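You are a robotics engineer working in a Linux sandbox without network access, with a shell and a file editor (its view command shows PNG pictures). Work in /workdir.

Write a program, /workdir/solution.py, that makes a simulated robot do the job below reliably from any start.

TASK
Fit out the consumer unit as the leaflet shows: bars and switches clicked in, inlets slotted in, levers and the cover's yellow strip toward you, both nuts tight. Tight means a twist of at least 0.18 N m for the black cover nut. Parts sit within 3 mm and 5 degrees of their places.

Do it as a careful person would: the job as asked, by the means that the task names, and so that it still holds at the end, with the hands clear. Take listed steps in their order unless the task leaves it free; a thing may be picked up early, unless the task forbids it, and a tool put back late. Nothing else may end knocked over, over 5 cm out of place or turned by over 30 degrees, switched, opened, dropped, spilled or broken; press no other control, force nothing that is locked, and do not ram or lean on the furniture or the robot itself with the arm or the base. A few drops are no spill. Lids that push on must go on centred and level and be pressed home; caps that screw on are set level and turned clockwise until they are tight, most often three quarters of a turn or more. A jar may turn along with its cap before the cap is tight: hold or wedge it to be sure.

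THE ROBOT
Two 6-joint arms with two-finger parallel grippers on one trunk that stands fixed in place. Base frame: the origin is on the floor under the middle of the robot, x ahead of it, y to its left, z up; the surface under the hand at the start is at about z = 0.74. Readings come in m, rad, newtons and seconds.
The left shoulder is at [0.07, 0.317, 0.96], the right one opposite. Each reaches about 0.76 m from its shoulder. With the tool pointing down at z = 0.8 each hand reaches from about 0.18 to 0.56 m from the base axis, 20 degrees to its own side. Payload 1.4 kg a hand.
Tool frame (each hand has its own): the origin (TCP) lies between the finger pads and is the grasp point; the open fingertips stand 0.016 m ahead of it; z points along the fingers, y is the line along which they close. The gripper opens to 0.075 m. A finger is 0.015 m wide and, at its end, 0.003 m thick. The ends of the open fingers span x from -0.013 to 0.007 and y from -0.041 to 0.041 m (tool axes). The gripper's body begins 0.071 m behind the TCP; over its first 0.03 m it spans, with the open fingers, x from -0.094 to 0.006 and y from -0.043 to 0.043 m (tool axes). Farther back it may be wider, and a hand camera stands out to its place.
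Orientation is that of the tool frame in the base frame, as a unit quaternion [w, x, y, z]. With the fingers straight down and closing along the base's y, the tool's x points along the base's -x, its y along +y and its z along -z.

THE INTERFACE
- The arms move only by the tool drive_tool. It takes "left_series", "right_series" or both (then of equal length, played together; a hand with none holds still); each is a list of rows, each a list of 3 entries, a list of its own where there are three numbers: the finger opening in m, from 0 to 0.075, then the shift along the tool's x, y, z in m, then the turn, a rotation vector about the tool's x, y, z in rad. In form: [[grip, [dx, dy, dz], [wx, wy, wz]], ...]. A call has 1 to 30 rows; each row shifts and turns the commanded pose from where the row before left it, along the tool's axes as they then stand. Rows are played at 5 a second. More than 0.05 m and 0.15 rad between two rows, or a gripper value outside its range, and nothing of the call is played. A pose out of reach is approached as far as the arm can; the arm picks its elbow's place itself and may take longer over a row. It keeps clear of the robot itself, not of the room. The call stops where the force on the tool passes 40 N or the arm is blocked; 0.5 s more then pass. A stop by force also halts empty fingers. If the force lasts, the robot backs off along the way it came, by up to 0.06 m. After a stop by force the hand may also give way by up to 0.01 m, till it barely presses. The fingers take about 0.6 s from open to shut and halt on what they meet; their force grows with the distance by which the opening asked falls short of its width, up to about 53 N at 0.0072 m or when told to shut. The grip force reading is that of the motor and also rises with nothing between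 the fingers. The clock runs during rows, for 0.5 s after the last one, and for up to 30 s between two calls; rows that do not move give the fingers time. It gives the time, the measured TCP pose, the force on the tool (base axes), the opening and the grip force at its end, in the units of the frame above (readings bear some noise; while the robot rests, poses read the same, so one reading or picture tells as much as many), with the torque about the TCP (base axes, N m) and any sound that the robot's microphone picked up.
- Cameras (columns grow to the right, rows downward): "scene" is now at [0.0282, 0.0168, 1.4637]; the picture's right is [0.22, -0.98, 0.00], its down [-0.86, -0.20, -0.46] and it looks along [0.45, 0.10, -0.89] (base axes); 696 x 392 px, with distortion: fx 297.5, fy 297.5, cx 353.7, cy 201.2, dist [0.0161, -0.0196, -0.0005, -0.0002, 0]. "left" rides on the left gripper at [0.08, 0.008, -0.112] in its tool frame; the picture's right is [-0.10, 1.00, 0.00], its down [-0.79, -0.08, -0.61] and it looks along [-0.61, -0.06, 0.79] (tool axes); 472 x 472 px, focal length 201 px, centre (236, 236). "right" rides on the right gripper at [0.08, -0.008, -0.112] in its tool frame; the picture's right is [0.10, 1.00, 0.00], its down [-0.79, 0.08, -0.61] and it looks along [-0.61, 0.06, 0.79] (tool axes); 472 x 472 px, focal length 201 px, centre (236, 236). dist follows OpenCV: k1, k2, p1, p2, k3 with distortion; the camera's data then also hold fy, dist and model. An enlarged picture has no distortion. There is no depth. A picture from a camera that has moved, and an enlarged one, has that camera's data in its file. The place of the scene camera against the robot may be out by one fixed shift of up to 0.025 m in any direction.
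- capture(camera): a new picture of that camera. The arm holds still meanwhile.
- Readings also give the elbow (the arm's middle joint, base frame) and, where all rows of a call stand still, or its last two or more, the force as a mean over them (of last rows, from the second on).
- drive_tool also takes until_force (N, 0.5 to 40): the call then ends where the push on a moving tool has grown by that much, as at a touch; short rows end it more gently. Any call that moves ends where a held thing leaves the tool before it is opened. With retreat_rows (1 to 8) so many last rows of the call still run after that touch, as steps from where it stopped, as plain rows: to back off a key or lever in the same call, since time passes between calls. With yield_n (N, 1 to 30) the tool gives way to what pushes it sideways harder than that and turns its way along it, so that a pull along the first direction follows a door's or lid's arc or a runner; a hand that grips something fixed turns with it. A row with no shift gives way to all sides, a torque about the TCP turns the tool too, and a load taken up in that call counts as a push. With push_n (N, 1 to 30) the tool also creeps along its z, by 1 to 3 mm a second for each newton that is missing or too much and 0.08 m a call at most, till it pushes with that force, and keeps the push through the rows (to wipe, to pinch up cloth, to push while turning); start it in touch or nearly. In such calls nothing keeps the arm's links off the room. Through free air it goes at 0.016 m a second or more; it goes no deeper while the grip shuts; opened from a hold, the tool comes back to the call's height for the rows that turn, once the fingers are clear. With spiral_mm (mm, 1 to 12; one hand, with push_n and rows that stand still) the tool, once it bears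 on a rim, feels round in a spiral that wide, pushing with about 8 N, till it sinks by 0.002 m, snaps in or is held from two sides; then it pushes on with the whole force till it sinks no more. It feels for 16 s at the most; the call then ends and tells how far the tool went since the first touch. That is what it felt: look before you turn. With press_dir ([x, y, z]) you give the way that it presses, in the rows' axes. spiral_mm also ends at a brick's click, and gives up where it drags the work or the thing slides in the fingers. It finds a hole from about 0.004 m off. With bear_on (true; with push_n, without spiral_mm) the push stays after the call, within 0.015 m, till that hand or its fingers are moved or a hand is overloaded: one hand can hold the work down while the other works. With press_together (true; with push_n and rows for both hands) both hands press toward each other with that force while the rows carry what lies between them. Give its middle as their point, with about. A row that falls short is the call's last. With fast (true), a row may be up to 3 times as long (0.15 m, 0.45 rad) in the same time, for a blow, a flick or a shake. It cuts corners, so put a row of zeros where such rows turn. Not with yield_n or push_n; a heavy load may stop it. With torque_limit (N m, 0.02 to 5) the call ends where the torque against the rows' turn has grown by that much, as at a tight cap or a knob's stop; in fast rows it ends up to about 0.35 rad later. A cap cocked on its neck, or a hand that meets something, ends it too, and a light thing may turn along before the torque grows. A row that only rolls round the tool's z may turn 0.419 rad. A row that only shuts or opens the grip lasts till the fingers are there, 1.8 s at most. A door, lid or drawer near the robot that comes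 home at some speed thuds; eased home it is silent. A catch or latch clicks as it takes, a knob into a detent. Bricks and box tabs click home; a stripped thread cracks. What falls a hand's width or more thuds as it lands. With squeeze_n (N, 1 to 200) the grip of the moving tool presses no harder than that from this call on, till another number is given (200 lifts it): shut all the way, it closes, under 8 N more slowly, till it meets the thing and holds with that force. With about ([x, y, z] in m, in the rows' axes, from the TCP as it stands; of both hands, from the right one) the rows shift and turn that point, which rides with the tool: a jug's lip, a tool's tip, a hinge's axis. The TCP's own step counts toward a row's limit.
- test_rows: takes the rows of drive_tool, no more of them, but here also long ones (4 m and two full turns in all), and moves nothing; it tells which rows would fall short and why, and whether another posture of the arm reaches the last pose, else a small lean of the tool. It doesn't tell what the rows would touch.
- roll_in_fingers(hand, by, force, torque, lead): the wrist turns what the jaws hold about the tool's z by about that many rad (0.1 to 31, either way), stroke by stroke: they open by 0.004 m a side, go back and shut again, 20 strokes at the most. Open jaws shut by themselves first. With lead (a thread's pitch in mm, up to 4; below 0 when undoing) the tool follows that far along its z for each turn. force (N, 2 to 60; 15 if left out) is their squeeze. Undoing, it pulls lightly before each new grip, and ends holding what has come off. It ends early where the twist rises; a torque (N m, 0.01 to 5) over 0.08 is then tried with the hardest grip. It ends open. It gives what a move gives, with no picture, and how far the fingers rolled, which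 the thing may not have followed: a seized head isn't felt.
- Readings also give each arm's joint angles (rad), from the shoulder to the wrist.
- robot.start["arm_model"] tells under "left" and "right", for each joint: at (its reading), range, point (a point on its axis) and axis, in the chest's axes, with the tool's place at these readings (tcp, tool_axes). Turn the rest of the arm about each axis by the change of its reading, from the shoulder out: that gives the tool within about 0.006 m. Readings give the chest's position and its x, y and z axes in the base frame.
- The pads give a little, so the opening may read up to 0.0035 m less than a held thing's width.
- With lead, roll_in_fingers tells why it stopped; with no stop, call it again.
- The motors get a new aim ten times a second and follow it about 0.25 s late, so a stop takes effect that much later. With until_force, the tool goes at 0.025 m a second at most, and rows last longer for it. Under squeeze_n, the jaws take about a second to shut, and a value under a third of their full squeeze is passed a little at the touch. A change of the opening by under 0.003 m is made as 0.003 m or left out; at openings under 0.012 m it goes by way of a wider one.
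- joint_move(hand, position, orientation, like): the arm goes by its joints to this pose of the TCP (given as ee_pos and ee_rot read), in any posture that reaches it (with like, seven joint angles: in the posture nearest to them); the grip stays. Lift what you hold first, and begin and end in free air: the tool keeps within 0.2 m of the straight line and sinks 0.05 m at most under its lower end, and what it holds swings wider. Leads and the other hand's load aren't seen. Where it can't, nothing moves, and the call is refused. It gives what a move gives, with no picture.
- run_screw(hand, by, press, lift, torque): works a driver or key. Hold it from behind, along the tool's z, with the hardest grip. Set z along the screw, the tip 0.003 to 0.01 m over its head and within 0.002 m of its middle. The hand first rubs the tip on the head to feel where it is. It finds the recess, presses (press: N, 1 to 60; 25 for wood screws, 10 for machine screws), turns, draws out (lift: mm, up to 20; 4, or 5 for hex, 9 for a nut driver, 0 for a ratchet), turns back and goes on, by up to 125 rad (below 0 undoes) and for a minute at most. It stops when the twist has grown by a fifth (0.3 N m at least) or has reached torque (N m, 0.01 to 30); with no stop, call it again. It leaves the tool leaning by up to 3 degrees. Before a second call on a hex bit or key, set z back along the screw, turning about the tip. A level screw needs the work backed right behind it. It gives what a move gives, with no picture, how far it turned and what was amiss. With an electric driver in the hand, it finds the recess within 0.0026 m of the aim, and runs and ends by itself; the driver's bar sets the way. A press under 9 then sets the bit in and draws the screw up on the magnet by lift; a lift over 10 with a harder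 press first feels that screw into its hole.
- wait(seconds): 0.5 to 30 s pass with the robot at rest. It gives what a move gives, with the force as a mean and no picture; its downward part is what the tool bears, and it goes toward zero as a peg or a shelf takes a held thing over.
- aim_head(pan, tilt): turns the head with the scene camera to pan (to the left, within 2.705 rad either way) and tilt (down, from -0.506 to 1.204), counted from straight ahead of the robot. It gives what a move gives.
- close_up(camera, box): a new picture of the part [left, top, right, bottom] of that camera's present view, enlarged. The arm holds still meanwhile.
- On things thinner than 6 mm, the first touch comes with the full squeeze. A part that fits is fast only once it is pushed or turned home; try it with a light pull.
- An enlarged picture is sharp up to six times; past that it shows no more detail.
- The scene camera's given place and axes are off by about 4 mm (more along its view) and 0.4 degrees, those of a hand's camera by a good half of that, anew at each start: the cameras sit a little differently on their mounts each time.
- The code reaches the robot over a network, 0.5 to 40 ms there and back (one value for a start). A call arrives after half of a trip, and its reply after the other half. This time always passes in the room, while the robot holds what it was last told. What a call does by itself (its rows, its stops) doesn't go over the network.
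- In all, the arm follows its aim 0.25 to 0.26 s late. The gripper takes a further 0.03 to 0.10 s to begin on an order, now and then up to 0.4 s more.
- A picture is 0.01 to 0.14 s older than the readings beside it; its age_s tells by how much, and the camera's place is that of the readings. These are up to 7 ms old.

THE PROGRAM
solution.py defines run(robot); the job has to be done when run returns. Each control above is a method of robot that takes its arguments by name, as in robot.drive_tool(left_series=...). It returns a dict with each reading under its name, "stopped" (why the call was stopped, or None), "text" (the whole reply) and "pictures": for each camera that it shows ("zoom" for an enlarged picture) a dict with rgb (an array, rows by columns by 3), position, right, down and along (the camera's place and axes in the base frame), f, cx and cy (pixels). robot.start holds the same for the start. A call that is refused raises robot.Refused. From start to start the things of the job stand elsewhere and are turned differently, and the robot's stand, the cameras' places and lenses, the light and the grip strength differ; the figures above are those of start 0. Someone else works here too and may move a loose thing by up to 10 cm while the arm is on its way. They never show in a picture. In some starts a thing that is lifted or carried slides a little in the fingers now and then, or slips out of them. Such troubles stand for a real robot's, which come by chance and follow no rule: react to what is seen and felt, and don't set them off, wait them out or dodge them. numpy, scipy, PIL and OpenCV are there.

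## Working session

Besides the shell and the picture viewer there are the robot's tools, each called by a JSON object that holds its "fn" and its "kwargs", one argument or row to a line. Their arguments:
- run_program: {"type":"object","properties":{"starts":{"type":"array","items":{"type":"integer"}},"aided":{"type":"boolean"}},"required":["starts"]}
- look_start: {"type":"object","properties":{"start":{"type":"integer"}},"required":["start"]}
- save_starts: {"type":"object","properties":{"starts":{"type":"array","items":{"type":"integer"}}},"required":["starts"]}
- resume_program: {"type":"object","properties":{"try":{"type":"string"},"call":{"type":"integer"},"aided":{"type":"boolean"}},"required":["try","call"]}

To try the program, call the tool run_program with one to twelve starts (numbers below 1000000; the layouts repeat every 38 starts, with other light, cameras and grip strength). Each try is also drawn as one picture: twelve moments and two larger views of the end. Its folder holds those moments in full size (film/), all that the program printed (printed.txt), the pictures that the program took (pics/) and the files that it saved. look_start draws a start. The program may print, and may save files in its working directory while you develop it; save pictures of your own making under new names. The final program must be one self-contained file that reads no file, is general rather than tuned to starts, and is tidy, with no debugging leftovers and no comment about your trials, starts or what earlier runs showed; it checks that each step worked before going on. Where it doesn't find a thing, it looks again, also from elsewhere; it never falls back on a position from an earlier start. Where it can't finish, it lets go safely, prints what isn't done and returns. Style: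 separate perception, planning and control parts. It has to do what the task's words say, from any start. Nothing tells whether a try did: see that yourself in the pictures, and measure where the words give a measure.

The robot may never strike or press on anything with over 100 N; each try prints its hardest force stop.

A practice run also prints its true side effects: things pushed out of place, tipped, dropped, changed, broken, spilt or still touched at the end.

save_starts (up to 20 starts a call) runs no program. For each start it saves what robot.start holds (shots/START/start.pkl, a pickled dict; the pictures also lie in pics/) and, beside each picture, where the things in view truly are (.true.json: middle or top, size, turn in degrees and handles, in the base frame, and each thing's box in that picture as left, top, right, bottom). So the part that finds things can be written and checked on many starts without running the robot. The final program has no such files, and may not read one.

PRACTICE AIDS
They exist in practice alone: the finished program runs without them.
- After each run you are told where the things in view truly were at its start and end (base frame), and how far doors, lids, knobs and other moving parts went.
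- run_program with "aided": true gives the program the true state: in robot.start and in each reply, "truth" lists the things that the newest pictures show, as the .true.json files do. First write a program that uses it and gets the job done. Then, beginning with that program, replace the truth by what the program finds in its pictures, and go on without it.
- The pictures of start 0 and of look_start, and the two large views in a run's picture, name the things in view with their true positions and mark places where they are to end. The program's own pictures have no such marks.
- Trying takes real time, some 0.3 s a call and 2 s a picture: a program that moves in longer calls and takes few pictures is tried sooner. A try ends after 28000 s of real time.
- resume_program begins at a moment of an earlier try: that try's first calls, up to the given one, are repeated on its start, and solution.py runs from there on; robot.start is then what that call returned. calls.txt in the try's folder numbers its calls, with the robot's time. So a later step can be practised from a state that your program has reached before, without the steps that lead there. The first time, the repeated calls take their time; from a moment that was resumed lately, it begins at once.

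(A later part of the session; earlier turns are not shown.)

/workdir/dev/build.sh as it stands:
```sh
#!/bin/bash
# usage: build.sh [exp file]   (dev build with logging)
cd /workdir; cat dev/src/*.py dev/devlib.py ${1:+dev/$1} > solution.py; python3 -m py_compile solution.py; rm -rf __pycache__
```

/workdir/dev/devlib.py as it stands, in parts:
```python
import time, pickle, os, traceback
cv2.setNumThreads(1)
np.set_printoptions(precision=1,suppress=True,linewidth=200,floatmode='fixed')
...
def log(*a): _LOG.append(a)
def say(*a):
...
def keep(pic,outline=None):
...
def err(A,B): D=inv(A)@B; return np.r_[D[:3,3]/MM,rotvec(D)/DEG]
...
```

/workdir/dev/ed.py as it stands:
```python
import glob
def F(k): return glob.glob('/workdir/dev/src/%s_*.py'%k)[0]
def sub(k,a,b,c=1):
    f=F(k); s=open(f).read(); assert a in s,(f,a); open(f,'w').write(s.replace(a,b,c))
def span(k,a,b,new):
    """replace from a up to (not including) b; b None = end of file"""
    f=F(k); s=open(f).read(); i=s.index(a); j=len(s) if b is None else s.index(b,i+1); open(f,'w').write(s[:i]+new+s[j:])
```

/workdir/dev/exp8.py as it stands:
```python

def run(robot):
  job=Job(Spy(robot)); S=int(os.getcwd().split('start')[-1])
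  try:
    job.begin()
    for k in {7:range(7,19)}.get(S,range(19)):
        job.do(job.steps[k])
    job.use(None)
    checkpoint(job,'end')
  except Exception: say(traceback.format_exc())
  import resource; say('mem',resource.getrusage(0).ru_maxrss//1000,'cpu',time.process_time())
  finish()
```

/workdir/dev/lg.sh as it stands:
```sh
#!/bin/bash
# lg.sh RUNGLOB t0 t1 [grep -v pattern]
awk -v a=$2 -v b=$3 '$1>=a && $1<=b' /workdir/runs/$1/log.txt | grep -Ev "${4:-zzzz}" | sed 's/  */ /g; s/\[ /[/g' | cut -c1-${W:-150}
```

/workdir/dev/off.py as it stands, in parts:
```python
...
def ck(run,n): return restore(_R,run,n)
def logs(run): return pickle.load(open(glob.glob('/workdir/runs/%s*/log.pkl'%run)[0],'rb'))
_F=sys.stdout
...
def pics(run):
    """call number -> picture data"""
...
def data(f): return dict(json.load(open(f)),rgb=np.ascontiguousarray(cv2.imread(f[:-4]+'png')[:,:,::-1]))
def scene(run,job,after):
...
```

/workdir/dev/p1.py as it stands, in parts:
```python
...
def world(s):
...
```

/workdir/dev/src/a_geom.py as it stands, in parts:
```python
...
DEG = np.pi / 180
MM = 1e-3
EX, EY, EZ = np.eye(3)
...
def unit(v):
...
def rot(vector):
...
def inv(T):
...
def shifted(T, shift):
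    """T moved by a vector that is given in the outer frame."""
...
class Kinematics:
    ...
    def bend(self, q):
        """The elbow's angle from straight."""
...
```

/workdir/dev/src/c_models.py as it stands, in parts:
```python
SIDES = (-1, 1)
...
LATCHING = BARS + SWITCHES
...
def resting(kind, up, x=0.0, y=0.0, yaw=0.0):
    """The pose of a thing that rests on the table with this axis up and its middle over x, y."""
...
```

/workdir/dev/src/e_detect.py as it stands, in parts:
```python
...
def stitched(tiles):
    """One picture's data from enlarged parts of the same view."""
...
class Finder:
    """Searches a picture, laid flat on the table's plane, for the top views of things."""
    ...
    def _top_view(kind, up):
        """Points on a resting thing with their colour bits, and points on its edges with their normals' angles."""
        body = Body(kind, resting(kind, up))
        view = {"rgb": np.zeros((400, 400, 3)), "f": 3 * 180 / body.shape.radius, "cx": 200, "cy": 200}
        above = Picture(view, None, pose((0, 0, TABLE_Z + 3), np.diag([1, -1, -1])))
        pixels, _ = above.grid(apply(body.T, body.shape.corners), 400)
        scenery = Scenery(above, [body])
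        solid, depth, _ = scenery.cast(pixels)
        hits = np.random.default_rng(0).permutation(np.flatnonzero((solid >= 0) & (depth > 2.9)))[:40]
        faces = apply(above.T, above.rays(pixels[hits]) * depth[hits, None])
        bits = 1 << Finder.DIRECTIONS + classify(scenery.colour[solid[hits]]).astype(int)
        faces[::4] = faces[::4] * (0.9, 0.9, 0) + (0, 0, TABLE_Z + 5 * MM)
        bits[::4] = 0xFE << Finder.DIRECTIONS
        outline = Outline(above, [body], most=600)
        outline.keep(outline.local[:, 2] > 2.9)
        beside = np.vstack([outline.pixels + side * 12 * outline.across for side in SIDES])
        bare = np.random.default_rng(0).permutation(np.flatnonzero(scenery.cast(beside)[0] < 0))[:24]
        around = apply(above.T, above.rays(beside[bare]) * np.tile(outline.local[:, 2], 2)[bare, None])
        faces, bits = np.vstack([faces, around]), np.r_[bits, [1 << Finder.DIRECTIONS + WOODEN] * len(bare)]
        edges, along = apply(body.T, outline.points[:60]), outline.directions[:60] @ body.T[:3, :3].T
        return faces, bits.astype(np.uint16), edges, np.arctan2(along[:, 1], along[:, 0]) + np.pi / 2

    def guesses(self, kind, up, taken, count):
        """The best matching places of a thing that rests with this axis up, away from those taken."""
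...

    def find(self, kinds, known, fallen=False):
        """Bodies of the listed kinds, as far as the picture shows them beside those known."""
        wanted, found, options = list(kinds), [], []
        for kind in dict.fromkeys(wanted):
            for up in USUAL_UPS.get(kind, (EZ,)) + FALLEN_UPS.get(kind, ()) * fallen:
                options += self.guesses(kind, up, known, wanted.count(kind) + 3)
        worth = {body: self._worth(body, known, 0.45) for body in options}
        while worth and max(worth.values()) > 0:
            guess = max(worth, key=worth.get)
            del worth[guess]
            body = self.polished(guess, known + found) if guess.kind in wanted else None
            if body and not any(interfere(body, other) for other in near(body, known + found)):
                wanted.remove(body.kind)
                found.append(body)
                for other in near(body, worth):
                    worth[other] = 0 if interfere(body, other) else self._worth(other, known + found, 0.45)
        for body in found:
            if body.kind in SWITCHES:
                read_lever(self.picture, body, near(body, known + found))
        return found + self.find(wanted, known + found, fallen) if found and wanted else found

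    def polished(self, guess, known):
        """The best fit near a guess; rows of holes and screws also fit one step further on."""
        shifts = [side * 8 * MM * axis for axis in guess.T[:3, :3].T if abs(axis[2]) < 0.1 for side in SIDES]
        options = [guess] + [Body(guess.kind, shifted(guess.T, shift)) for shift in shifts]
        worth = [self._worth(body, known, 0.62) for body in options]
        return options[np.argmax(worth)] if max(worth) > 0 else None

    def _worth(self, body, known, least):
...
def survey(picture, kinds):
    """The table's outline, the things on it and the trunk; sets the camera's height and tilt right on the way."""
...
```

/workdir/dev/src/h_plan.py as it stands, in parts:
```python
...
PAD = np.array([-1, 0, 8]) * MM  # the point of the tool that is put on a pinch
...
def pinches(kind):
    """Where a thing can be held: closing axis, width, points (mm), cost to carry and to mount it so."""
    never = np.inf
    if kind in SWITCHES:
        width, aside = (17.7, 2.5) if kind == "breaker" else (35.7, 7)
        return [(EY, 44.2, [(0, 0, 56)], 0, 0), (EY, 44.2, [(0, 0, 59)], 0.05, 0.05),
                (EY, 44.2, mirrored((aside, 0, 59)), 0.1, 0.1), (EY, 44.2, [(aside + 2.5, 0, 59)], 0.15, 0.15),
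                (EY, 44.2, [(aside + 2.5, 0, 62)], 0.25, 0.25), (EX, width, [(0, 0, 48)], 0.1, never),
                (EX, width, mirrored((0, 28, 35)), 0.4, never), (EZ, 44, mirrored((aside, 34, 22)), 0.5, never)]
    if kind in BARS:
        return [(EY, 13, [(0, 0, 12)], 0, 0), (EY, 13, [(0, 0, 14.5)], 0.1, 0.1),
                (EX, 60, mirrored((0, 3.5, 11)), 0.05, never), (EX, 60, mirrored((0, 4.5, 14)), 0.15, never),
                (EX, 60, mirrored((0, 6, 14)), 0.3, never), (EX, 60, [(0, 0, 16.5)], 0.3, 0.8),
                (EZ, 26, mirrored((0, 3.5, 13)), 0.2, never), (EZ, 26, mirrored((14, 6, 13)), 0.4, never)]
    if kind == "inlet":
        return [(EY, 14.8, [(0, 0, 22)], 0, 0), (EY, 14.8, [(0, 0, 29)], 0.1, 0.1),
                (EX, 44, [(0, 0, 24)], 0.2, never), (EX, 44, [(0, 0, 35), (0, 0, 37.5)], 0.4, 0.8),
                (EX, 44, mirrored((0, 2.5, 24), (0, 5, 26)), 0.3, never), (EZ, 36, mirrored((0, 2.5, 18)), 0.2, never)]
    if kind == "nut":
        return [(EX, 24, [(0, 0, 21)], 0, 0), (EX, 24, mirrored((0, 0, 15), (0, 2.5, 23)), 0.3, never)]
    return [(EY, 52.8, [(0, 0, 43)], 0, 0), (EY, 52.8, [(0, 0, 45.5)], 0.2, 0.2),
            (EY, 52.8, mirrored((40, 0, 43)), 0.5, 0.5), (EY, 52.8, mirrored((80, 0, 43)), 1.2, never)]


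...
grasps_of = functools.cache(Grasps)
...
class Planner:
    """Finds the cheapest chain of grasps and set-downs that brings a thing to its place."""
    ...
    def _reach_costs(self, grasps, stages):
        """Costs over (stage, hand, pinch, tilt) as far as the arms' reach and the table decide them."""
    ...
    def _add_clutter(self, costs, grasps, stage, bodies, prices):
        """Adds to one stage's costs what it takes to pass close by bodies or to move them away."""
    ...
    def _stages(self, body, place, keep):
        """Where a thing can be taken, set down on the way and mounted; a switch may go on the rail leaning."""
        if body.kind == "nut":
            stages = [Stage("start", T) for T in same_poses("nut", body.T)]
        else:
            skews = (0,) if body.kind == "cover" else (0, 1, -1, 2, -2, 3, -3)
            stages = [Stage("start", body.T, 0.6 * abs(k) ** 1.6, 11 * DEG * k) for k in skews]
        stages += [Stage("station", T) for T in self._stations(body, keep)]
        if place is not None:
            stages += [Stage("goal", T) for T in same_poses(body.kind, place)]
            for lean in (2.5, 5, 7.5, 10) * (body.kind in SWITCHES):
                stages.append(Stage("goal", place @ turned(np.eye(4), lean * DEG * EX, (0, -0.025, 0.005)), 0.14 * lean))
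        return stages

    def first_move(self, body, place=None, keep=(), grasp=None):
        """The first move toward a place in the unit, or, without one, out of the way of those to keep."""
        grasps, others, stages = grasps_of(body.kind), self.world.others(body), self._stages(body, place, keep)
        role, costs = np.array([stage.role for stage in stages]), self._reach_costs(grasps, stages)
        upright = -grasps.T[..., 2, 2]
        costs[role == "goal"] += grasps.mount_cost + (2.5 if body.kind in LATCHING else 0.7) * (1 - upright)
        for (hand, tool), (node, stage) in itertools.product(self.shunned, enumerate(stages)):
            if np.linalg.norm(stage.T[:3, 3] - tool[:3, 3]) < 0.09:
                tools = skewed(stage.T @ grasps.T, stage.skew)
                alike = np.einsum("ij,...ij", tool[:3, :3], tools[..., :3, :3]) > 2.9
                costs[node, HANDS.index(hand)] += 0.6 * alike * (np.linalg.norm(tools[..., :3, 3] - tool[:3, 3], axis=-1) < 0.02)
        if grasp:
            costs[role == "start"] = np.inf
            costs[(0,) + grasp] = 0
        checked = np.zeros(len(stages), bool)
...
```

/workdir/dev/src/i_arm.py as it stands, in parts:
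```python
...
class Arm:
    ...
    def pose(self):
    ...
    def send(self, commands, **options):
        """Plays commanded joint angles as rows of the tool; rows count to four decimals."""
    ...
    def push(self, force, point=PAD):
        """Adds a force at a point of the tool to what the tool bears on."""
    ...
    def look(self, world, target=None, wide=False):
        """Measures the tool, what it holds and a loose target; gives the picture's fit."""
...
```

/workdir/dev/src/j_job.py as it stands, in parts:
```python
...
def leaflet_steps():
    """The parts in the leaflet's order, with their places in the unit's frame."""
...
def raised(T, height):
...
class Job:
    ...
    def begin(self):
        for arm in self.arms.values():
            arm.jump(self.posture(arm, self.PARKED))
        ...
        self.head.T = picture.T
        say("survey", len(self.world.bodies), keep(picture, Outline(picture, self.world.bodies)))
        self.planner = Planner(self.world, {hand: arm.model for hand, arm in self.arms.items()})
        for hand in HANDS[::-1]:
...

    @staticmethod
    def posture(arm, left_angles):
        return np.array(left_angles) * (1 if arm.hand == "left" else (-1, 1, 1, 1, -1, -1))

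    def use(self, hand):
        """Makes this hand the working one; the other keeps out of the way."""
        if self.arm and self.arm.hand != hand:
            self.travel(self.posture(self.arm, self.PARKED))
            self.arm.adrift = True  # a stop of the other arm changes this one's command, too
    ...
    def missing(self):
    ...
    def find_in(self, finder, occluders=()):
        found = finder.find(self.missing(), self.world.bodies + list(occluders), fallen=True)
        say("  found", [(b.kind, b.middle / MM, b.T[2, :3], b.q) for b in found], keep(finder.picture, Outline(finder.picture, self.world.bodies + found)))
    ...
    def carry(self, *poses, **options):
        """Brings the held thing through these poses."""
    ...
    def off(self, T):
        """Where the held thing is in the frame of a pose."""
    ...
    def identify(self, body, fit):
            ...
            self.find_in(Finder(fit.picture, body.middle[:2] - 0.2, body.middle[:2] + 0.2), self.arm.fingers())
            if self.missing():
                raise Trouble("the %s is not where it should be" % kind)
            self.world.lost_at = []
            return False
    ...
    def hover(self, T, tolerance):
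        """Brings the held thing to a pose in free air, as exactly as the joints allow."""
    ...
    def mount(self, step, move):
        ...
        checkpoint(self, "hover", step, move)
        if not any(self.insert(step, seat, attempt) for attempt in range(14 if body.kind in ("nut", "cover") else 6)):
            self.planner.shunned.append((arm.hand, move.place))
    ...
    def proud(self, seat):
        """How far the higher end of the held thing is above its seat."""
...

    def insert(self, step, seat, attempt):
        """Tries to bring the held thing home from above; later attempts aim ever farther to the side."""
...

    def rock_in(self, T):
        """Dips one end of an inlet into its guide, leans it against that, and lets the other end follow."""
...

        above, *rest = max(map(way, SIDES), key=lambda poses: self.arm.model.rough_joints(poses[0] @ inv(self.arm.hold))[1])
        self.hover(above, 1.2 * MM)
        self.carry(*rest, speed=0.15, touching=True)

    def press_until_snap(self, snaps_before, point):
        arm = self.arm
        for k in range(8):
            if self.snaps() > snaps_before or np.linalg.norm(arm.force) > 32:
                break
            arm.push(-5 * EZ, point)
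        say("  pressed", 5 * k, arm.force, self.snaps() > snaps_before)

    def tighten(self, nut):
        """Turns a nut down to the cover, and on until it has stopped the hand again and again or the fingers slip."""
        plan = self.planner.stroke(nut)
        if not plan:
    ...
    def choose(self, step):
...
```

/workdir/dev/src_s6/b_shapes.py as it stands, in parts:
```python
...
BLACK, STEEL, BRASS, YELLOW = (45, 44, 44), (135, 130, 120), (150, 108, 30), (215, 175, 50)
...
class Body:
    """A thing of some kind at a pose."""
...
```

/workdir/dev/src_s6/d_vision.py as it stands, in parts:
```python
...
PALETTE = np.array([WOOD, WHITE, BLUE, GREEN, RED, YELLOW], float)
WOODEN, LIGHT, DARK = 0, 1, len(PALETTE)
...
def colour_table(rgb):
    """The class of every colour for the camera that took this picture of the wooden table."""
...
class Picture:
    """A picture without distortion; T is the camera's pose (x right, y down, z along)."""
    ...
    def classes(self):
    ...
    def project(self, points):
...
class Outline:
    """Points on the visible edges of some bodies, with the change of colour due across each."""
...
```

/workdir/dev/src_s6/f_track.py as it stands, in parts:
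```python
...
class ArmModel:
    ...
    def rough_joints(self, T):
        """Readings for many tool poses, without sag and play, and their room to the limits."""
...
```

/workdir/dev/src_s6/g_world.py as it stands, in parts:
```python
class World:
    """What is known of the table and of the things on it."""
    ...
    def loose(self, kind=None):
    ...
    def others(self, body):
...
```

```bash
cd /workdir/dev && cat > part.sh <<'EOF'
#!/bin/bash
# part.sh RUN PARTNO nlines [exclude]
awk "/\(part $2\) call/{f=1} f" /workdir/runs/$1/log.txt | grep -Ev "${4:-CK}" | head -$3 | sed 's/  */ /g; s/\[ /[/g; s/drive_tool //; s/\[.heard.\]//' | cut -c1-${W:-130}
EOF
chmod +x part.sh; ./part.sh 033_start45 7 12 'CK|look|hover'; ./part.sh 033_start23 7 10 'CK|look|hover'; echo; ./part.sh 033_start18 10 22 'CK|look|hover'; echo; ./part.sh 033_start45 15 32 'CK|look|hover'; echo; ./part.sh 033_start23 12 12 'CK|hover'
```

```text
 747 inlet (part 7) call 372 inlet [366.4 -156.1 758.0] right 2.96 final tilt 40 44.00 skew 0 lean 0
 752 at [-0.3 0.4 -0.4 0.2 -0.1 0.1]
 756 hold [0.2 -0.1 -0.2 -0.3 -0.8 -0.8] 42.60 w 0.21
 770 seen [0.1 2.3 17.3 0.8 0.0 -0.1] bend 0.59
 771 seat [-0.8 2.4 11.0 0.8 0.1 0.1]
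 773 seat [-0.3 2.0 5.7 0.8 -0.1 0.3]
 783 seen [-0.8 2.4 17.6 0.4 0.8 -0.2] bend 0.53
 785 seat [-1.4 2.2 8.2 0.4 0.1 0.5]
 787 seat [-1.3 1.7 4.6 0.4 0.1 0.5]
 797 seen [-0.1 2.4 16.6 0.7 0.1 -0.1] bend 0.52
 799 seat [-0.8 1.8 8.4 0.7 0.1 0.2]
 801 seat [-0.1 1.6 4.5 0.5 -0.2 0.4]
 518 inlet (part 7) call 281 inlet [362.8 -194.4 758.0] right 2.80 final tilt 35 44.00 skew 0 lean 0
 526 at [1.1 -0.3 -1.0 -0.2 0.1 -0.1]
 531 hold [0.0 0.0 -0.1 -0.4 -1.5 -0.3] 43.20 w 0.20
 551 seen [0.5 -2.4 17.6 -0.2 -0.1 0.2] bend 0.66
 553 seat [-0.3 -1.7 5.7 -0.3 0.2 0.0]
 555 seat [0.1 -1.3 4.4 -0.2 0.1 0.1]
 568 seen [0.4 -2.0 14.5 0.2 -0.2 0.1] bend 0.63
 570 seat [0.8 -1.1 6.3 -0.1 -0.1 0.3]
 572 seat [0.8 -1.8 4.9 -0.3 -0.1 0.4]
 583 seen [0.6 -1.8 14.1 0.2 -0.3 0.1] bend 0.62

 820 breaker (part 10) call 503 breaker [372.7 122.0 776.5] right 4.14 final tilt 40 44.20 skew 0 lean 10
 833 at [1.4 1.2 -0.1 0.1 0.3 0.5]
 837 hold [-1.7 -0.0 -0.4 -0.1 -0.6 -0.6] 43.90 w 1.50
 852 seen [0.7 -1.4 0.4 -0.1 -0.2 -0.1] bend 0.50
 859 pressed 35 [10.2 1.7 34.0] False
 865 sits 0.17 0.26
 866 tumbled 0.61 [-23.6 23.3 4.7 4.2 -3.4 -14.2] #160
 866 TROUBLE the breaker has not stayed in its place
 875 review breaker 0.24 68
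 876 found [] #161
 881 found [] #163
 884 found [] #165
 889 found [] #167
 898 found [] #169
 906 found [] #171
 908 found [] #173
 910 found [] #175
 916 found [] #177
 917 breaker (part 10) call 574 breaker [531.1 157.2 776.5] left 4.40 final tilt 40 44.20 skew 0 lean 10
 929 at [3.2 -0.3 -1.1 -0.2 0.2 -0.4]
 933 hold [-0.8 -0.0 -0.3 -0.2 -0.4 0.2] 43.90 w 1.28
 956 seen [51.7 24.3 52.7 6.3 -10.8 -2.9] bend 0.45

1196 breaker (part 15) call 682 breaker [305.9 339.8 776.5] left 3.47 tilt 10 44.20 skew 0 lean 0
1206 at [0.2 -0.1 -0.1 -0.1 -0.0 0.1]
1210 hold [-0.2 0.1 -0.1 0.1 -0.2 0.1] 43.90 w 1.19
1221 down [2.4 -0.4 0.2 -0.1 -0.2 -0.0] w 0.95
1224 rests (0.85,124)
1225 breaker (part 15) call 699 breaker [353.7 1.4 776.5] right 2.44 final tilt 5 44.20 skew 0 lean 5
1238 at [-1.6 0.7 -0.2 -0.0 -0.1 -0.1]
1244 hold [-0.3 -0.1 0.3 -0.3 -0.6 -0.0] 43.90 w 1.01
1267 seen [0.4 3.0 4.6 0.4 0.4 -0.1] bend 0.52
1275 seen [-0.3 0.0 -0.7 -0.2 0.4 -0.0] bend 0.52
1285 pressed 35 [5.9 1.1 33.1] False
1291 sits 0.31 0.38
1296 poke right tilt 28
1305 pressed 35 [-2.0 0.2 33.9] False
1310 poke right tilt 28
1317 pressed 35 [-0.7 0.3 33.9] False
1322 poke right tilt 28
1330 pressed 35 [2.2 2.0 33.7] False
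1335 poke right tilt 32
1342 pressed 35 [0.8 0.7 33.1] False
1345 latches lacking 1
1346 tumbled 0.59 [74.3 1.0 13.3 -8.3 5.7 -0.7] #200
1346 TROUBLE the breaker has not stayed in its place
1357 found [] #201
1358 breaker (part 15) call 796 breaker [568.5 -85.6 789.3] right 5.22 tilt 56 44.20 skew -11 lean 0
1366 wood nut 0.32 320.40
1370 at [16.4 1.4 -7.9 -0.7 2.0 -1.2]
1370 TROUBLE the fingers did not get round the breaker
1382 review breaker 0.29 71
1383 found [] #204
1388 found [] #206
1397 found [] #208

 779 breaker (part 12) call 448 breaker [485.8 187.3 776.5] right 2.73 final tilt 50 44.20 skew 0 lean 0
 790 look #125 r (0.86,574) corr [-0.4 -0.1 -0.2] 0.2
 793 look #126 r (0.68,460) corr [-0.7 -0.8 -0.4] 0.1
 793 at [1.6 1.3 0.1 -0.0 0.0 0.1]
 799 look #127 r (0.83,374) corr [-0.3 0.1 -0.1] 0.1 held (0.69,113)
 799 hold [3.3 0.0 0.4 -0.2 0.6 0.2] 43.90 w 1.45
 804 look #128 r (0.75,1087) corr [-0.1 -0.7 0.6] 0.1 held (0.62,105)
 807 refit 0.58 0.62 False [4.1 -0.2 -0.2 0.2 -5.5 -0.3]
 807 look #129 r (0.77,1006) corr [-0.8 0.7 -0.6] 0.0 held (0.58,98)
 812 refit 0.57 0.56 False [4.6 -0.1 -0.2 0.2 -4.6 -8.2]
 812 look #130 r (0.76,924) corr [0.4 -1.7 -0.4] 0.1 held (0.57,96)
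 812 seen [1.1 -0.0 9.0 -0.6 0.2 -0.6] bend 0.89
```

```bash
cd /workdir/dev && ./lg.sh 033_start45 1268 1300 CK;  ./lg.sh 033_start18 845 866 CK; d=../runs; python3 mont.py /tmp/m.png 3 0.55 $d/033_start45/v/{193,194,200}.jpg $d/033_start18/v/{157,158}.jpg $d/033_start23/v/130.jpg
```

```text
1270 look #192 r (0.78,1387) corr [-0.7 1.0 0.2] 0.1 held (0.81,76)
1273 hover [1.2 -0.9 0.4 -0.1 -0.1 0.3]
1275 look #193 r (0.77,1386) corr [0.0 -0.5 -0.6] 0.0 held (0.83,66)
1275 seen [-0.3 0.0 -0.7 -0.2 0.4 -0.0] bend 0.52
1285 pressed 35 [5.9 1.1 33.1] False
1291 look #194 r (0.77,1602) corr [0.5 -0.2 1.5] 0.2
1291 sits 0.31 0.38
1296 look #195 r (0.79,1306) corr [0.1 -0.4 0.3] 0.1
1296 poke right tilt 28
 845 look #156 r (0.78,1216) corr [-0.2 0.1 -0.1] 0.1 held (0.71,110)
 847 hover [0.6 -1.7 -0.8 -0.4 -0.1 -0.0]
 848 hover [0.7 -3.0 -2.8 -0.6 -0.1 -0.0]
 850 hover [1.2 -3.5 -1.1 -0.5 -0.2 -0.0]
 852 look #157 r (0.78,1268) corr [0.5 0.2 1.2] 0.2 held (0.71,103)
 852 seen [0.7 -1.4 0.4 -0.1 -0.2 -0.1] bend 0.50
 859 pressed 35 [10.2 1.7 34.0] False
 865 look #158 r (0.76,1378) corr [-0.7 0.8 0.5] 0.1
 865 sits 0.17 0.26
 866 look #159 r (0.77,1378) corr [-0.0 0.0 0.0] 0.0
 866 tumbled 0.61 [-23.6 23.3 4.7 4.2 -3.4 -14.2] #160
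 866 TROUBLE the breaker has not stayed in its place
```

View /tmp/m.png

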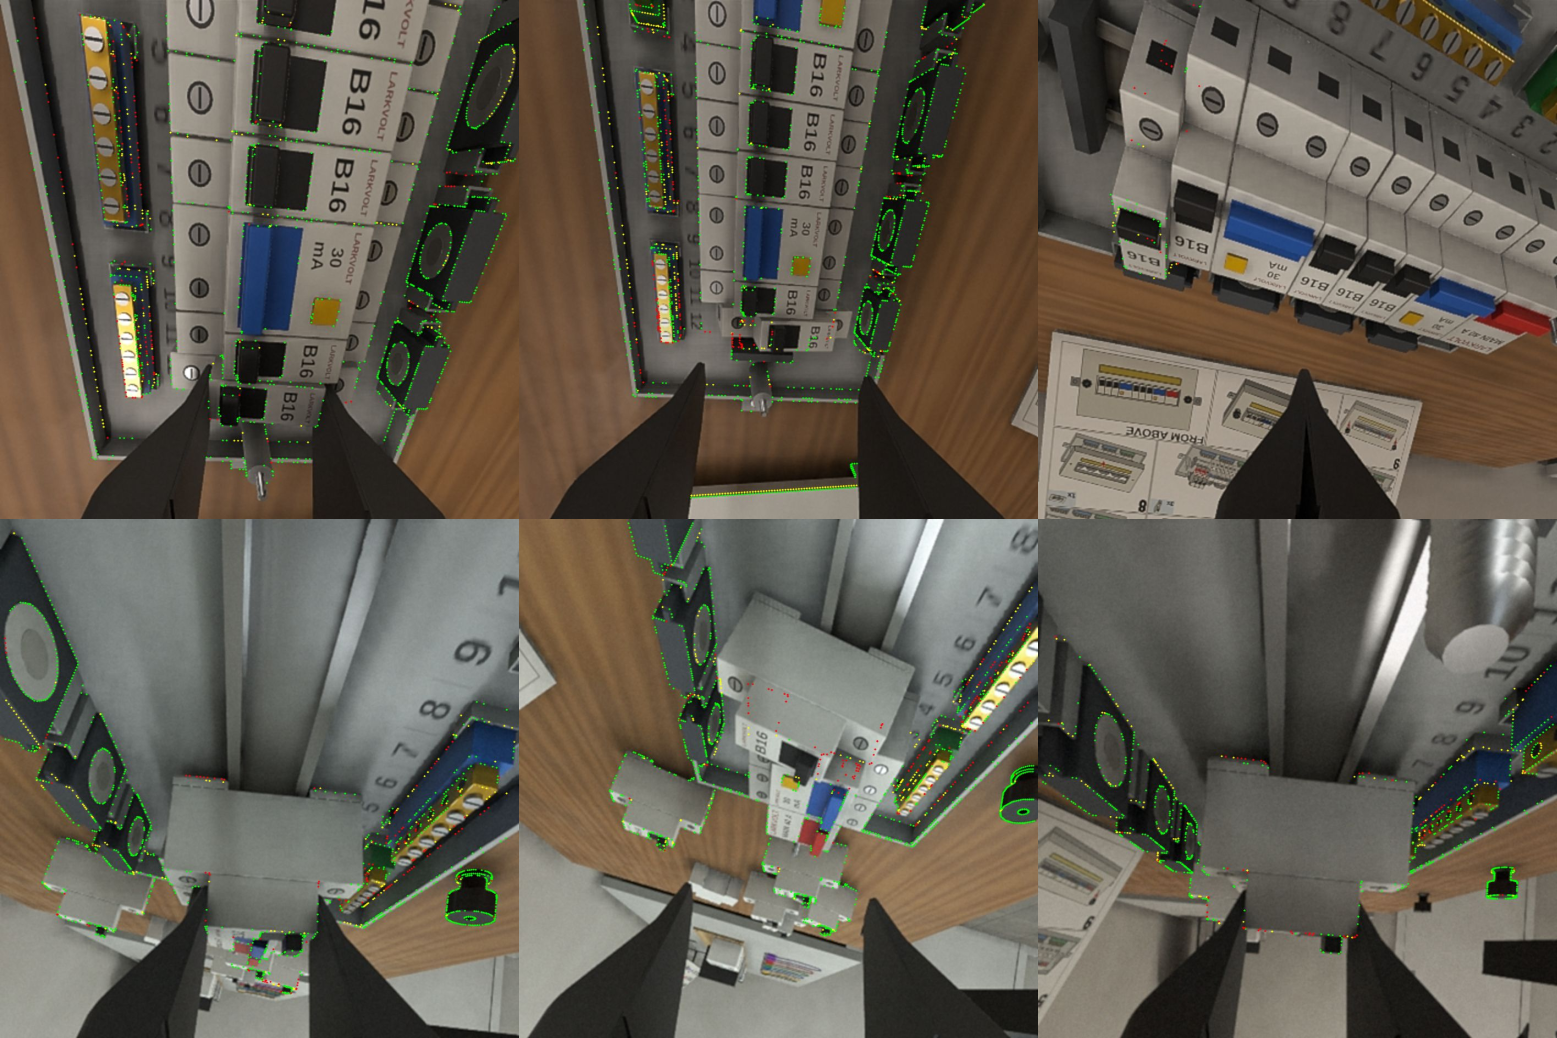

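```bash
cd /workdir/dev && cat > /tmp/e4.py <<'EOF'
import sys; sys.path.insert(0,'/workdir/dev')
from ed import *
span('j','    def insert(self, step, seat, attempt):','    def rock_in','''    def insert(self, step, seat):
        """Tries to bring the held thing home from above; later tries aim against the misses and ever farther aside."""
        misses = np.zeros(3)
        for count in range(14 if step.kind in ("nut", "cover") else 6):
            aim = rot(2.4 * count * EZ) @ EX * 0.45 * MM * np.sqrt(count) - misses / (count + 1)
            snaps = self.snaps()
            self.lower_into_mouth(step, raised(seat @ pose(aim), step.mouth))
            say("  seen", err(seat, self.arm.held_pose), "bend", self.arm.kinematics.bend(self.arm.q))
            misses += 0.7 * np.clip(self.off(seat) - aim, -5 * MM, 5 * MM) * (1, 1, 0)
            if self.click_in(seat, snaps) if step.kind in LATCHING else self.slide_in(step, seat):
                return True
            self.carry(raised(seat, step.mouth + 12 * MM))
            self.look()
        return False

    def lower_into_mouth(self, step, T):
        if step.kind == "inlet":
            self.rock_in(T)
        else:
            self.hover(raised(T, 5 * MM), 1.2 * MM if step.kind in LATCHING else 0.8 * MM)
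            self.carry(raised(T, -7 * MM), speed=0.1, touching=True)
        self.look()

    def click_in(self, seat, snaps_before):
        """Presses the held part on until it snaps; a leaning one is only laid on, as it would jump the rail."""
        if self.snaps() == snaps_before:
            if np.abs(self.off(seat)[:2]).max() > 2.7 * MM or self.proud(seat) > 8 * MM:
                return False
            if seat[2, 1] > 0.02:
                return self.proud(seat) < 3 * MM
            self.press_until_snap(snaps_before, PAD)
        return self.snaps() > snaps_before

    def slide_in(self, step, seat):
        """Lowers the held part to its seat if its guides have taken it; an inlet may drop the last bit."""
        if np.abs(self.off(seat)[:2]).max() > 4.5 * MM or self.proud(seat) > step.mouth - 2 * MM:
            return False
        for depth in (2 * MM, 8 * MM):
            self.carry(raised(seat, -depth), speed=0.15, touching=True)
            say("  seat", err(seat, self.arm.held_pose))
            if self.proud(seat) < 2.5 * MM:
                return True
        return step.kind == "inlet" and self.proud(seat) < 11 * MM

''')
sub('j','''        if not any(self.insert(step, seat, attempt) for attempt in range(14 if body.kind in ("nut", "cover") else 6)):''','''        if not self.insert(step, seat):''')
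sub('j','''        above, *rest = max(map(way, SIDES), key=lambda poses: self.arm.model.rough_joints(poses[0] @ inv(self.arm.hold))[1])
''','''        def ease(poses):
            tool = poses[0] @ inv(self.arm.hold)
            return min(self.arm.model.rough_joints(tool)[1], 0.2) - 0.4 * tool[2, 2]

        above, *rest = max(map(way, SIDES), key=ease)
''')
span('j','''    def press_until_snap(''','''    def tighten''','''    def press_until_snap(self, snaps_before, point):
        """Bears down ever harder at a point of the tool, and eases off again."""
        arm, start = self.arm, self.arm.command
        for k in range(8):
            if self.snaps() > snaps_before or np.linalg.norm(arm.force) > 32:
                break
            arm.push(-5 * EZ, point)
        say("  pressed", 5 * k, arm.force, self.snaps() > snaps_before)
        arm.send(np.linspace(arm.command, start, 5)[1:])

''')
sub('h','''        upright = -grasps.T[..., 2, 2]
        costs[role == "goal"] += grasps.mount_cost + (2.5 if body.kind in LATCHING else 0.7) * (1 - upright)
''','''        slant = 1 + grasps.T[..., 2, 2]
        costs[role == "goal"] += grasps.mount_cost + (2.5 if body.kind in LATCHING else 1) * slant + 4 * np.maximum(slant - 0.18, 0)
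''')
sub('h','[(0, 0, 35), (0, 0, 37.5)], 0.4, 0.8)','[(0, 0, 35), (0, 0, 37.5)], 0.35, 0.1)')
EOF
python3 /tmp/e4.py; ./part.sh 033_start18 8 30 'CK|look|hover| at |hold|down|rests' | head -12;  ./lg.sh 033_start18 355 520 'CK|look'; cat > /tmp/a.py <<'EOF'
exec(open('/workdir/dev/off.py').read())
import re
n=[int(m) for m in re.findall(r'CK (\d+) move',open('/workdir/runs/033_start17/log.txt').read())][-1]
job,step=ck('033_start17',n); b=job.world.loose('nut')[0]; P=job.planner; g=grasps_of('nut')
st=P._stages(b,job.world.unit.T@step.place,()); c=P._reach_costs(g,st)
for k,s in enumerate(st):
    if s.role=='start' and np.isfinite(c[k]).any():
        a=np.isfinite(c[k]).sum(); P._add_clutter(c[k],g,s,job.world.others(b),np.inf); print(k,a,[(h,p,int(np.arccos(-g.T[p,t,2,2])/DEG),round(float(c[k,h,p,t]),1)) for h,p,t in np.argwhere(np.isfinite(c[k]))][:30])
print(b.T*100, job.world.unit.T[:3,3]/MM)
EOF
python3 /tmp/a.py
```

```text
 687 main switch (part 8) call 414 main switch [465.6 416.1 757.9] left 4.12 tilt 30 44.20 skew 0 lean 0
 719 main switch (part 8) call 435 main switch [339.1 453.6 776.5] left 2.63 final tilt 45 44.20 skew 0 lean 0
 745 seen [0.4 0.0 1.2 -0.1 -0.6 -0.0] bend 0.57
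 750 !! 456 heard: snap 
 750 pressed 20 [-10.3 3.4 20.4] True
 755 sits 0.83 0.31
 755 latches lacking 0
 756 leakage switch (part 9) call 460 leakage switch [692.3 242.6 757.9] left 5.99 tilt 40 44.20 skew -11 lean 0
 767 refit 0.30 0.78 False [1.7 11.3 0.5 11.5 -0.9 -0.1]
 780 leakage switch (part 9) call 478 leakage switch [334.0 448.0 776.5] left 3.28 final tilt 50 44.20 skew 0 lean 0
 809 seen [-0.4 0.4 1.3 0.3 0.2 -0.3] bend 0.45
 813 !! 499 heard: snap 
 358 hold [0.1 0.1 0.8 0.0 1.2 0.3] 59.00 w 0.47
 369 down [0.5 0.0 1.3 -0.0 0.1 0.2] w 0.48
 371 rests (0.81,172)
 372 neutral bar (part 3) call 198 neutral bar [353.4 29.3 753.0] right 1.37 final tilt 0 13.00 skew 0 lean 0
 383 wood neutral bar 0.26 447.40
 385 at [-0.8 0.1 -0.1 0.1 -0.0 0.2]
 386 opening 0.00
 386 TROUBLE the fingers did not close on the neutral bar
 400 review neutral bar 0.01 149
 401 found [] #58
 409 found [] #60
 412 found [] #62
 424 found [] #64
 426 found [] #66
 431 found [] #68
 436 found [] #70
 438 found [] #72
 447 found [] #74
 447 TROUBLE no neutral bar is within reach
 457 found [] #75
 462 found [] #77
 464 found [] #79
 474 found [] #81
 481 found [] #83
 490 found [] #85
 491 found [] #87
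 494 found [] #89
 497 found [] #91
 497 TROUBLE no neutral bar is within reach
 508 found [('neutral bar', array([420.8, 41.4, 753.0]), array([0.0, 0.0, 1.0]), (0.8, np.float64(0.68)))] #92
 508 neutral bar (part 3) call 297 neutral bar [420.8 41.4 753.0] right 1.58 final tilt 5 13.00 skew 0 lean 0
 515 wood neutral bar 0.31 447.40
 518 at [1.1 -0.0 -1.0 0.1 -0.1 -0.1]
0 219 []
12 219 []
[[-41.2 -27.0  87.0  25.7]
 [ 91.1 -12.2  39.4 -13.0]
 [  0.0  95.5  29.6  74.9]
 [  0.0   0.0   0.0 100.0]] [411.0 -86.3 740.0]
```

```bash
cd /workdir/dev && python3 - <<'EOF'
from ed import *
sub('h','''        if body.kind == "nut":
            stages''','''        if body.kind == "nut" and abs(body.T[2, 2]) > 0.9:
            stages''')
EOF
cat > /tmp/a.py <<'EOF'
exec(open('/workdir/dev/off.py').read())
import re
n=[int(m) for m in re.findall(r'CK (\d+) move',open('/workdir/runs/033_start17/log.txt').read())][-1]
job,step=ck('033_start17',n); 
try: print(job.choose(step)[1].cost,job.planner.skew)
except Trouble as t: print(t)
run='033_start18'
N=[int(m) for m in re.findall(r'CK (\d+) move',open('/workdir/runs/%s/log.txt'%run).read())]; n=next(n for n in N if n>198)
job,step=ck(run,n); W=job.world
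pic=scene(run,job,200); F=Finder(pic)
T=resting('neutral bar',EZ,.4208,.0414,0)
for g in F.guesses('neutral bar',EZ,W.bodies,5): a=g.middle/MM; print(a,F._worth(g,W.bodies,.45),g.q,g.middle/MM)
job2=ck(run,297)[0]; b=job2.world.loose('neutral bar')[0]; print(F._worth(b,W.bodies,.45),b.q)
u,v=pic.project(b.middle).astype(int); keep(pic,Outline(pic,W.bodies)); im=cv2.imread('v/001.jpg'); pal=np.vstack([PALETTE,[0,0,0]])[:,::-1].astype(np.uint8)
cv2.imwrite('/tmp/m.png',cv2.resize(np.hstack([im[v-110:v+110,u-130:u+130],pal[pic.classes[v-110:v+110,u-130:u+130]]]),None,fx=2,fy=2))
EOF
python3 /tmp/a.py; ./lg.sh 033_start18 380 386
```

```text
4.3549757 -0.3839724354387525
[415.0  40.0 753.0] 0 (0.31, np.float64(0.25)) [415.0  40.9 753.0]
[425.0  25.0 753.0] 0 (0.34, np.float64(0.33)) [426.8  26.1 753.0]
[412.5  55.0 753.0] 0 (0.49, np.float64(0.48)) [410.5  56.5 753.0]
[687.5 215.0 753.0] 0 (0.17, np.float64(0.16)) [687.8 215.0 753.0]
3.203143173723642 (0.8, np.float64(0.68))
 381 look #56 r (0.87,664) corr [-0.3 1.2 0.3] 0.1
 383 wood neutral bar 0.26 447.40
 385 look #57 r (0.58,392) corr [0.1 -0.6 0.1] 0.1
 385 at [-0.8 0.1 -0.1 0.1 -0.0 0.2]
 386 opening 0.00
 386 TROUBLE the fingers did not close on the neutral bar
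```

View /tmp/m.png

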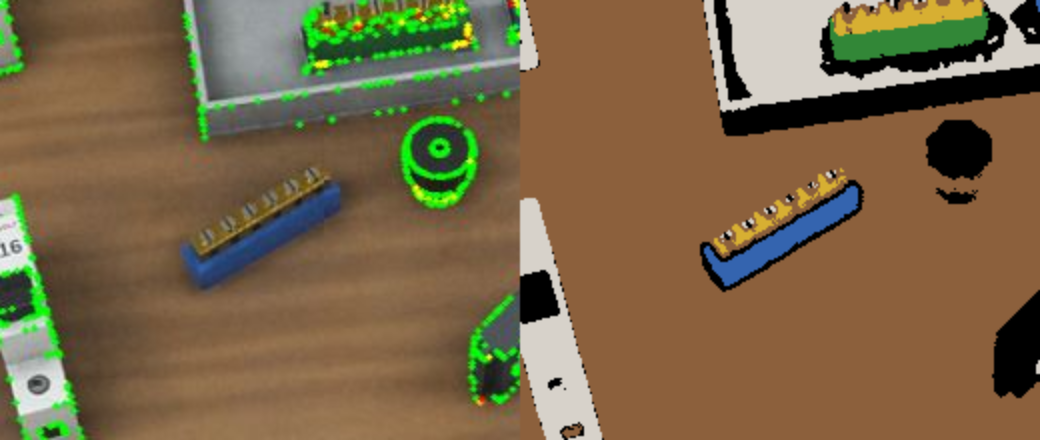

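```bash
cd /workdir/dev && python3 - <<'EOF'
from ed import *
sub('e','''        faces[::4] = faces[::4]''','''        bits |= (scenery.colour[solid[hits]] == BRASS).all(1) << Finder.DIRECTIONS + WOODEN
        faces[::4] = faces[::4]''')
sub('e','def find(self, kinds, known, fallen=False):','def find(self, kinds, known, thorough=False):')
sub('e','FALLEN_UPS.get(kind, ()) * fallen:','FALLEN_UPS.get(kind, ()) * thorough:')
sub('e','known + found, fallen)','known + found, thorough)')
sub('e','''        worth = {body: self._worth(body, known, 0.45) for body in options}
''','''        options += [other for body in options * thorough for other in self._beside(body, 5 * MM)]
        worth = {body: self._worth(body, known, 0.45) for body in options}
''')
span('e','    def polished(','        worth = [self','''    @staticmethod
    def _beside(body, distance):
        return [Body(body.kind, shifted(body.T, side * distance * axis)) for axis in body.T[:3, :3].T if abs(axis[2]) < 0.1 for side in SIDES]

    def polished(self, guess, known):
        """The best fit near a guess; rows of holes and screws also fit one step further on."""
        options = [guess] + self._beside(guess, 8 * MM)
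''')
sub('j','fallen=True','thorough=True')
EOF
cat > t6.py <<'EOF'
exec(open('/workdir/dev/off.py').read())
KINDS=[s.kind for s in leaflet_steps()]
for d in sorted(g for a in sys.argv[1:] for g in glob.glob('/workdir/runs/%s*'%a)):
    run=d.split('/')[-1]; P=pics(run); n=min(P); D=stitched([data(P[n+k]) for k in range(12)]); pic=Picture(D,colour_table(D['rgb']))
    t=time.time(); W=World(*survey(pic,KINDS),KINDS); m=W.missing(); t1=time.time(); f=Finder(pic).find(m,W.bodies,True) if m else []
    print(run,m,[(b.kind,b.middle/MM,b.q) for b in f],'%.0f %.0f'%(t1-t,time.time()-t1),flush=True)
EOF
sed -i 's/^u,v=pic.*/t=time.time(); print([(b.middle\/MM,b.q) for b in F.find(["neutral bar"],W.bodies,True)],time.time()-t)/; /^cv2.imwrite/d' /tmp/a.py; python3 /tmp/a.py; python3 t6.py 033 031
```

```text
4.3549757 -0.3839724354387525
[415.0  37.5 753.0] 0 (0.31, np.float64(0.29)) [416.5  38.8 753.0]
[412.5  55.0 753.0] 0 (0.5, np.float64(0.49)) [410.6  56.3 753.0]
[427.5  32.5 753.0] 0.636740187495721 (0.66, np.float64(0.51)) [426.2  33.3 753.0]
[ 605.0 -422.5  753.0] 0 (0.0, np.float64(0.0)) [ 605.0 -422.5  753.0]
[ 560.0 -447.5  753.0] 0 (0.0, np.float64(0.09)) [ 560.0 -447.5  753.0]
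3.203143173723642 (0.8, np.float64(0.68))
[(array([420.8,  41.5, 753.0]), (0.82, np.float64(0.71)))] 0.7547035217285156
031_start13 [] [] 5 0
031_start27 ['neutral bar', 'nut'] [] 5 2
031_start42 [] [] 5 0
031_start46 [] [] 5 0
031_start50 [] [] 5 0
031_start7 [] [] 5 0
033_start15 [] [] 4 0
033_start16 [] [] 5 0
033_start17 [] [] 5 0
033_start18 [] [] 4 0
033_start19 [] [] 4 0
033_start20 [] [] 4 0
033_start23 [] [] 4 0
033_start45 ['earth bar'] [('earth bar', array([293.1, 242.3, 753.0]), (0.76, np.float64(0.78)))] 5 1
```

```bash
cd /workdir/dev && python3 - <<'EOF'
from ed import *
sub('j','''        self.planner = Planner(self.world, {hand''','''        if self.missing():
            self.find_in(Finder(picture))
        self.planner = Planner(self.world, {hand''')
EOF
sed -i 's/^cv2.setNumThreads(1)/cv2.setNumThreads(1); np.seterr(invalid="ignore")/' devlib.py; ./build.sh exp8.py
```

```text
(no output)
```

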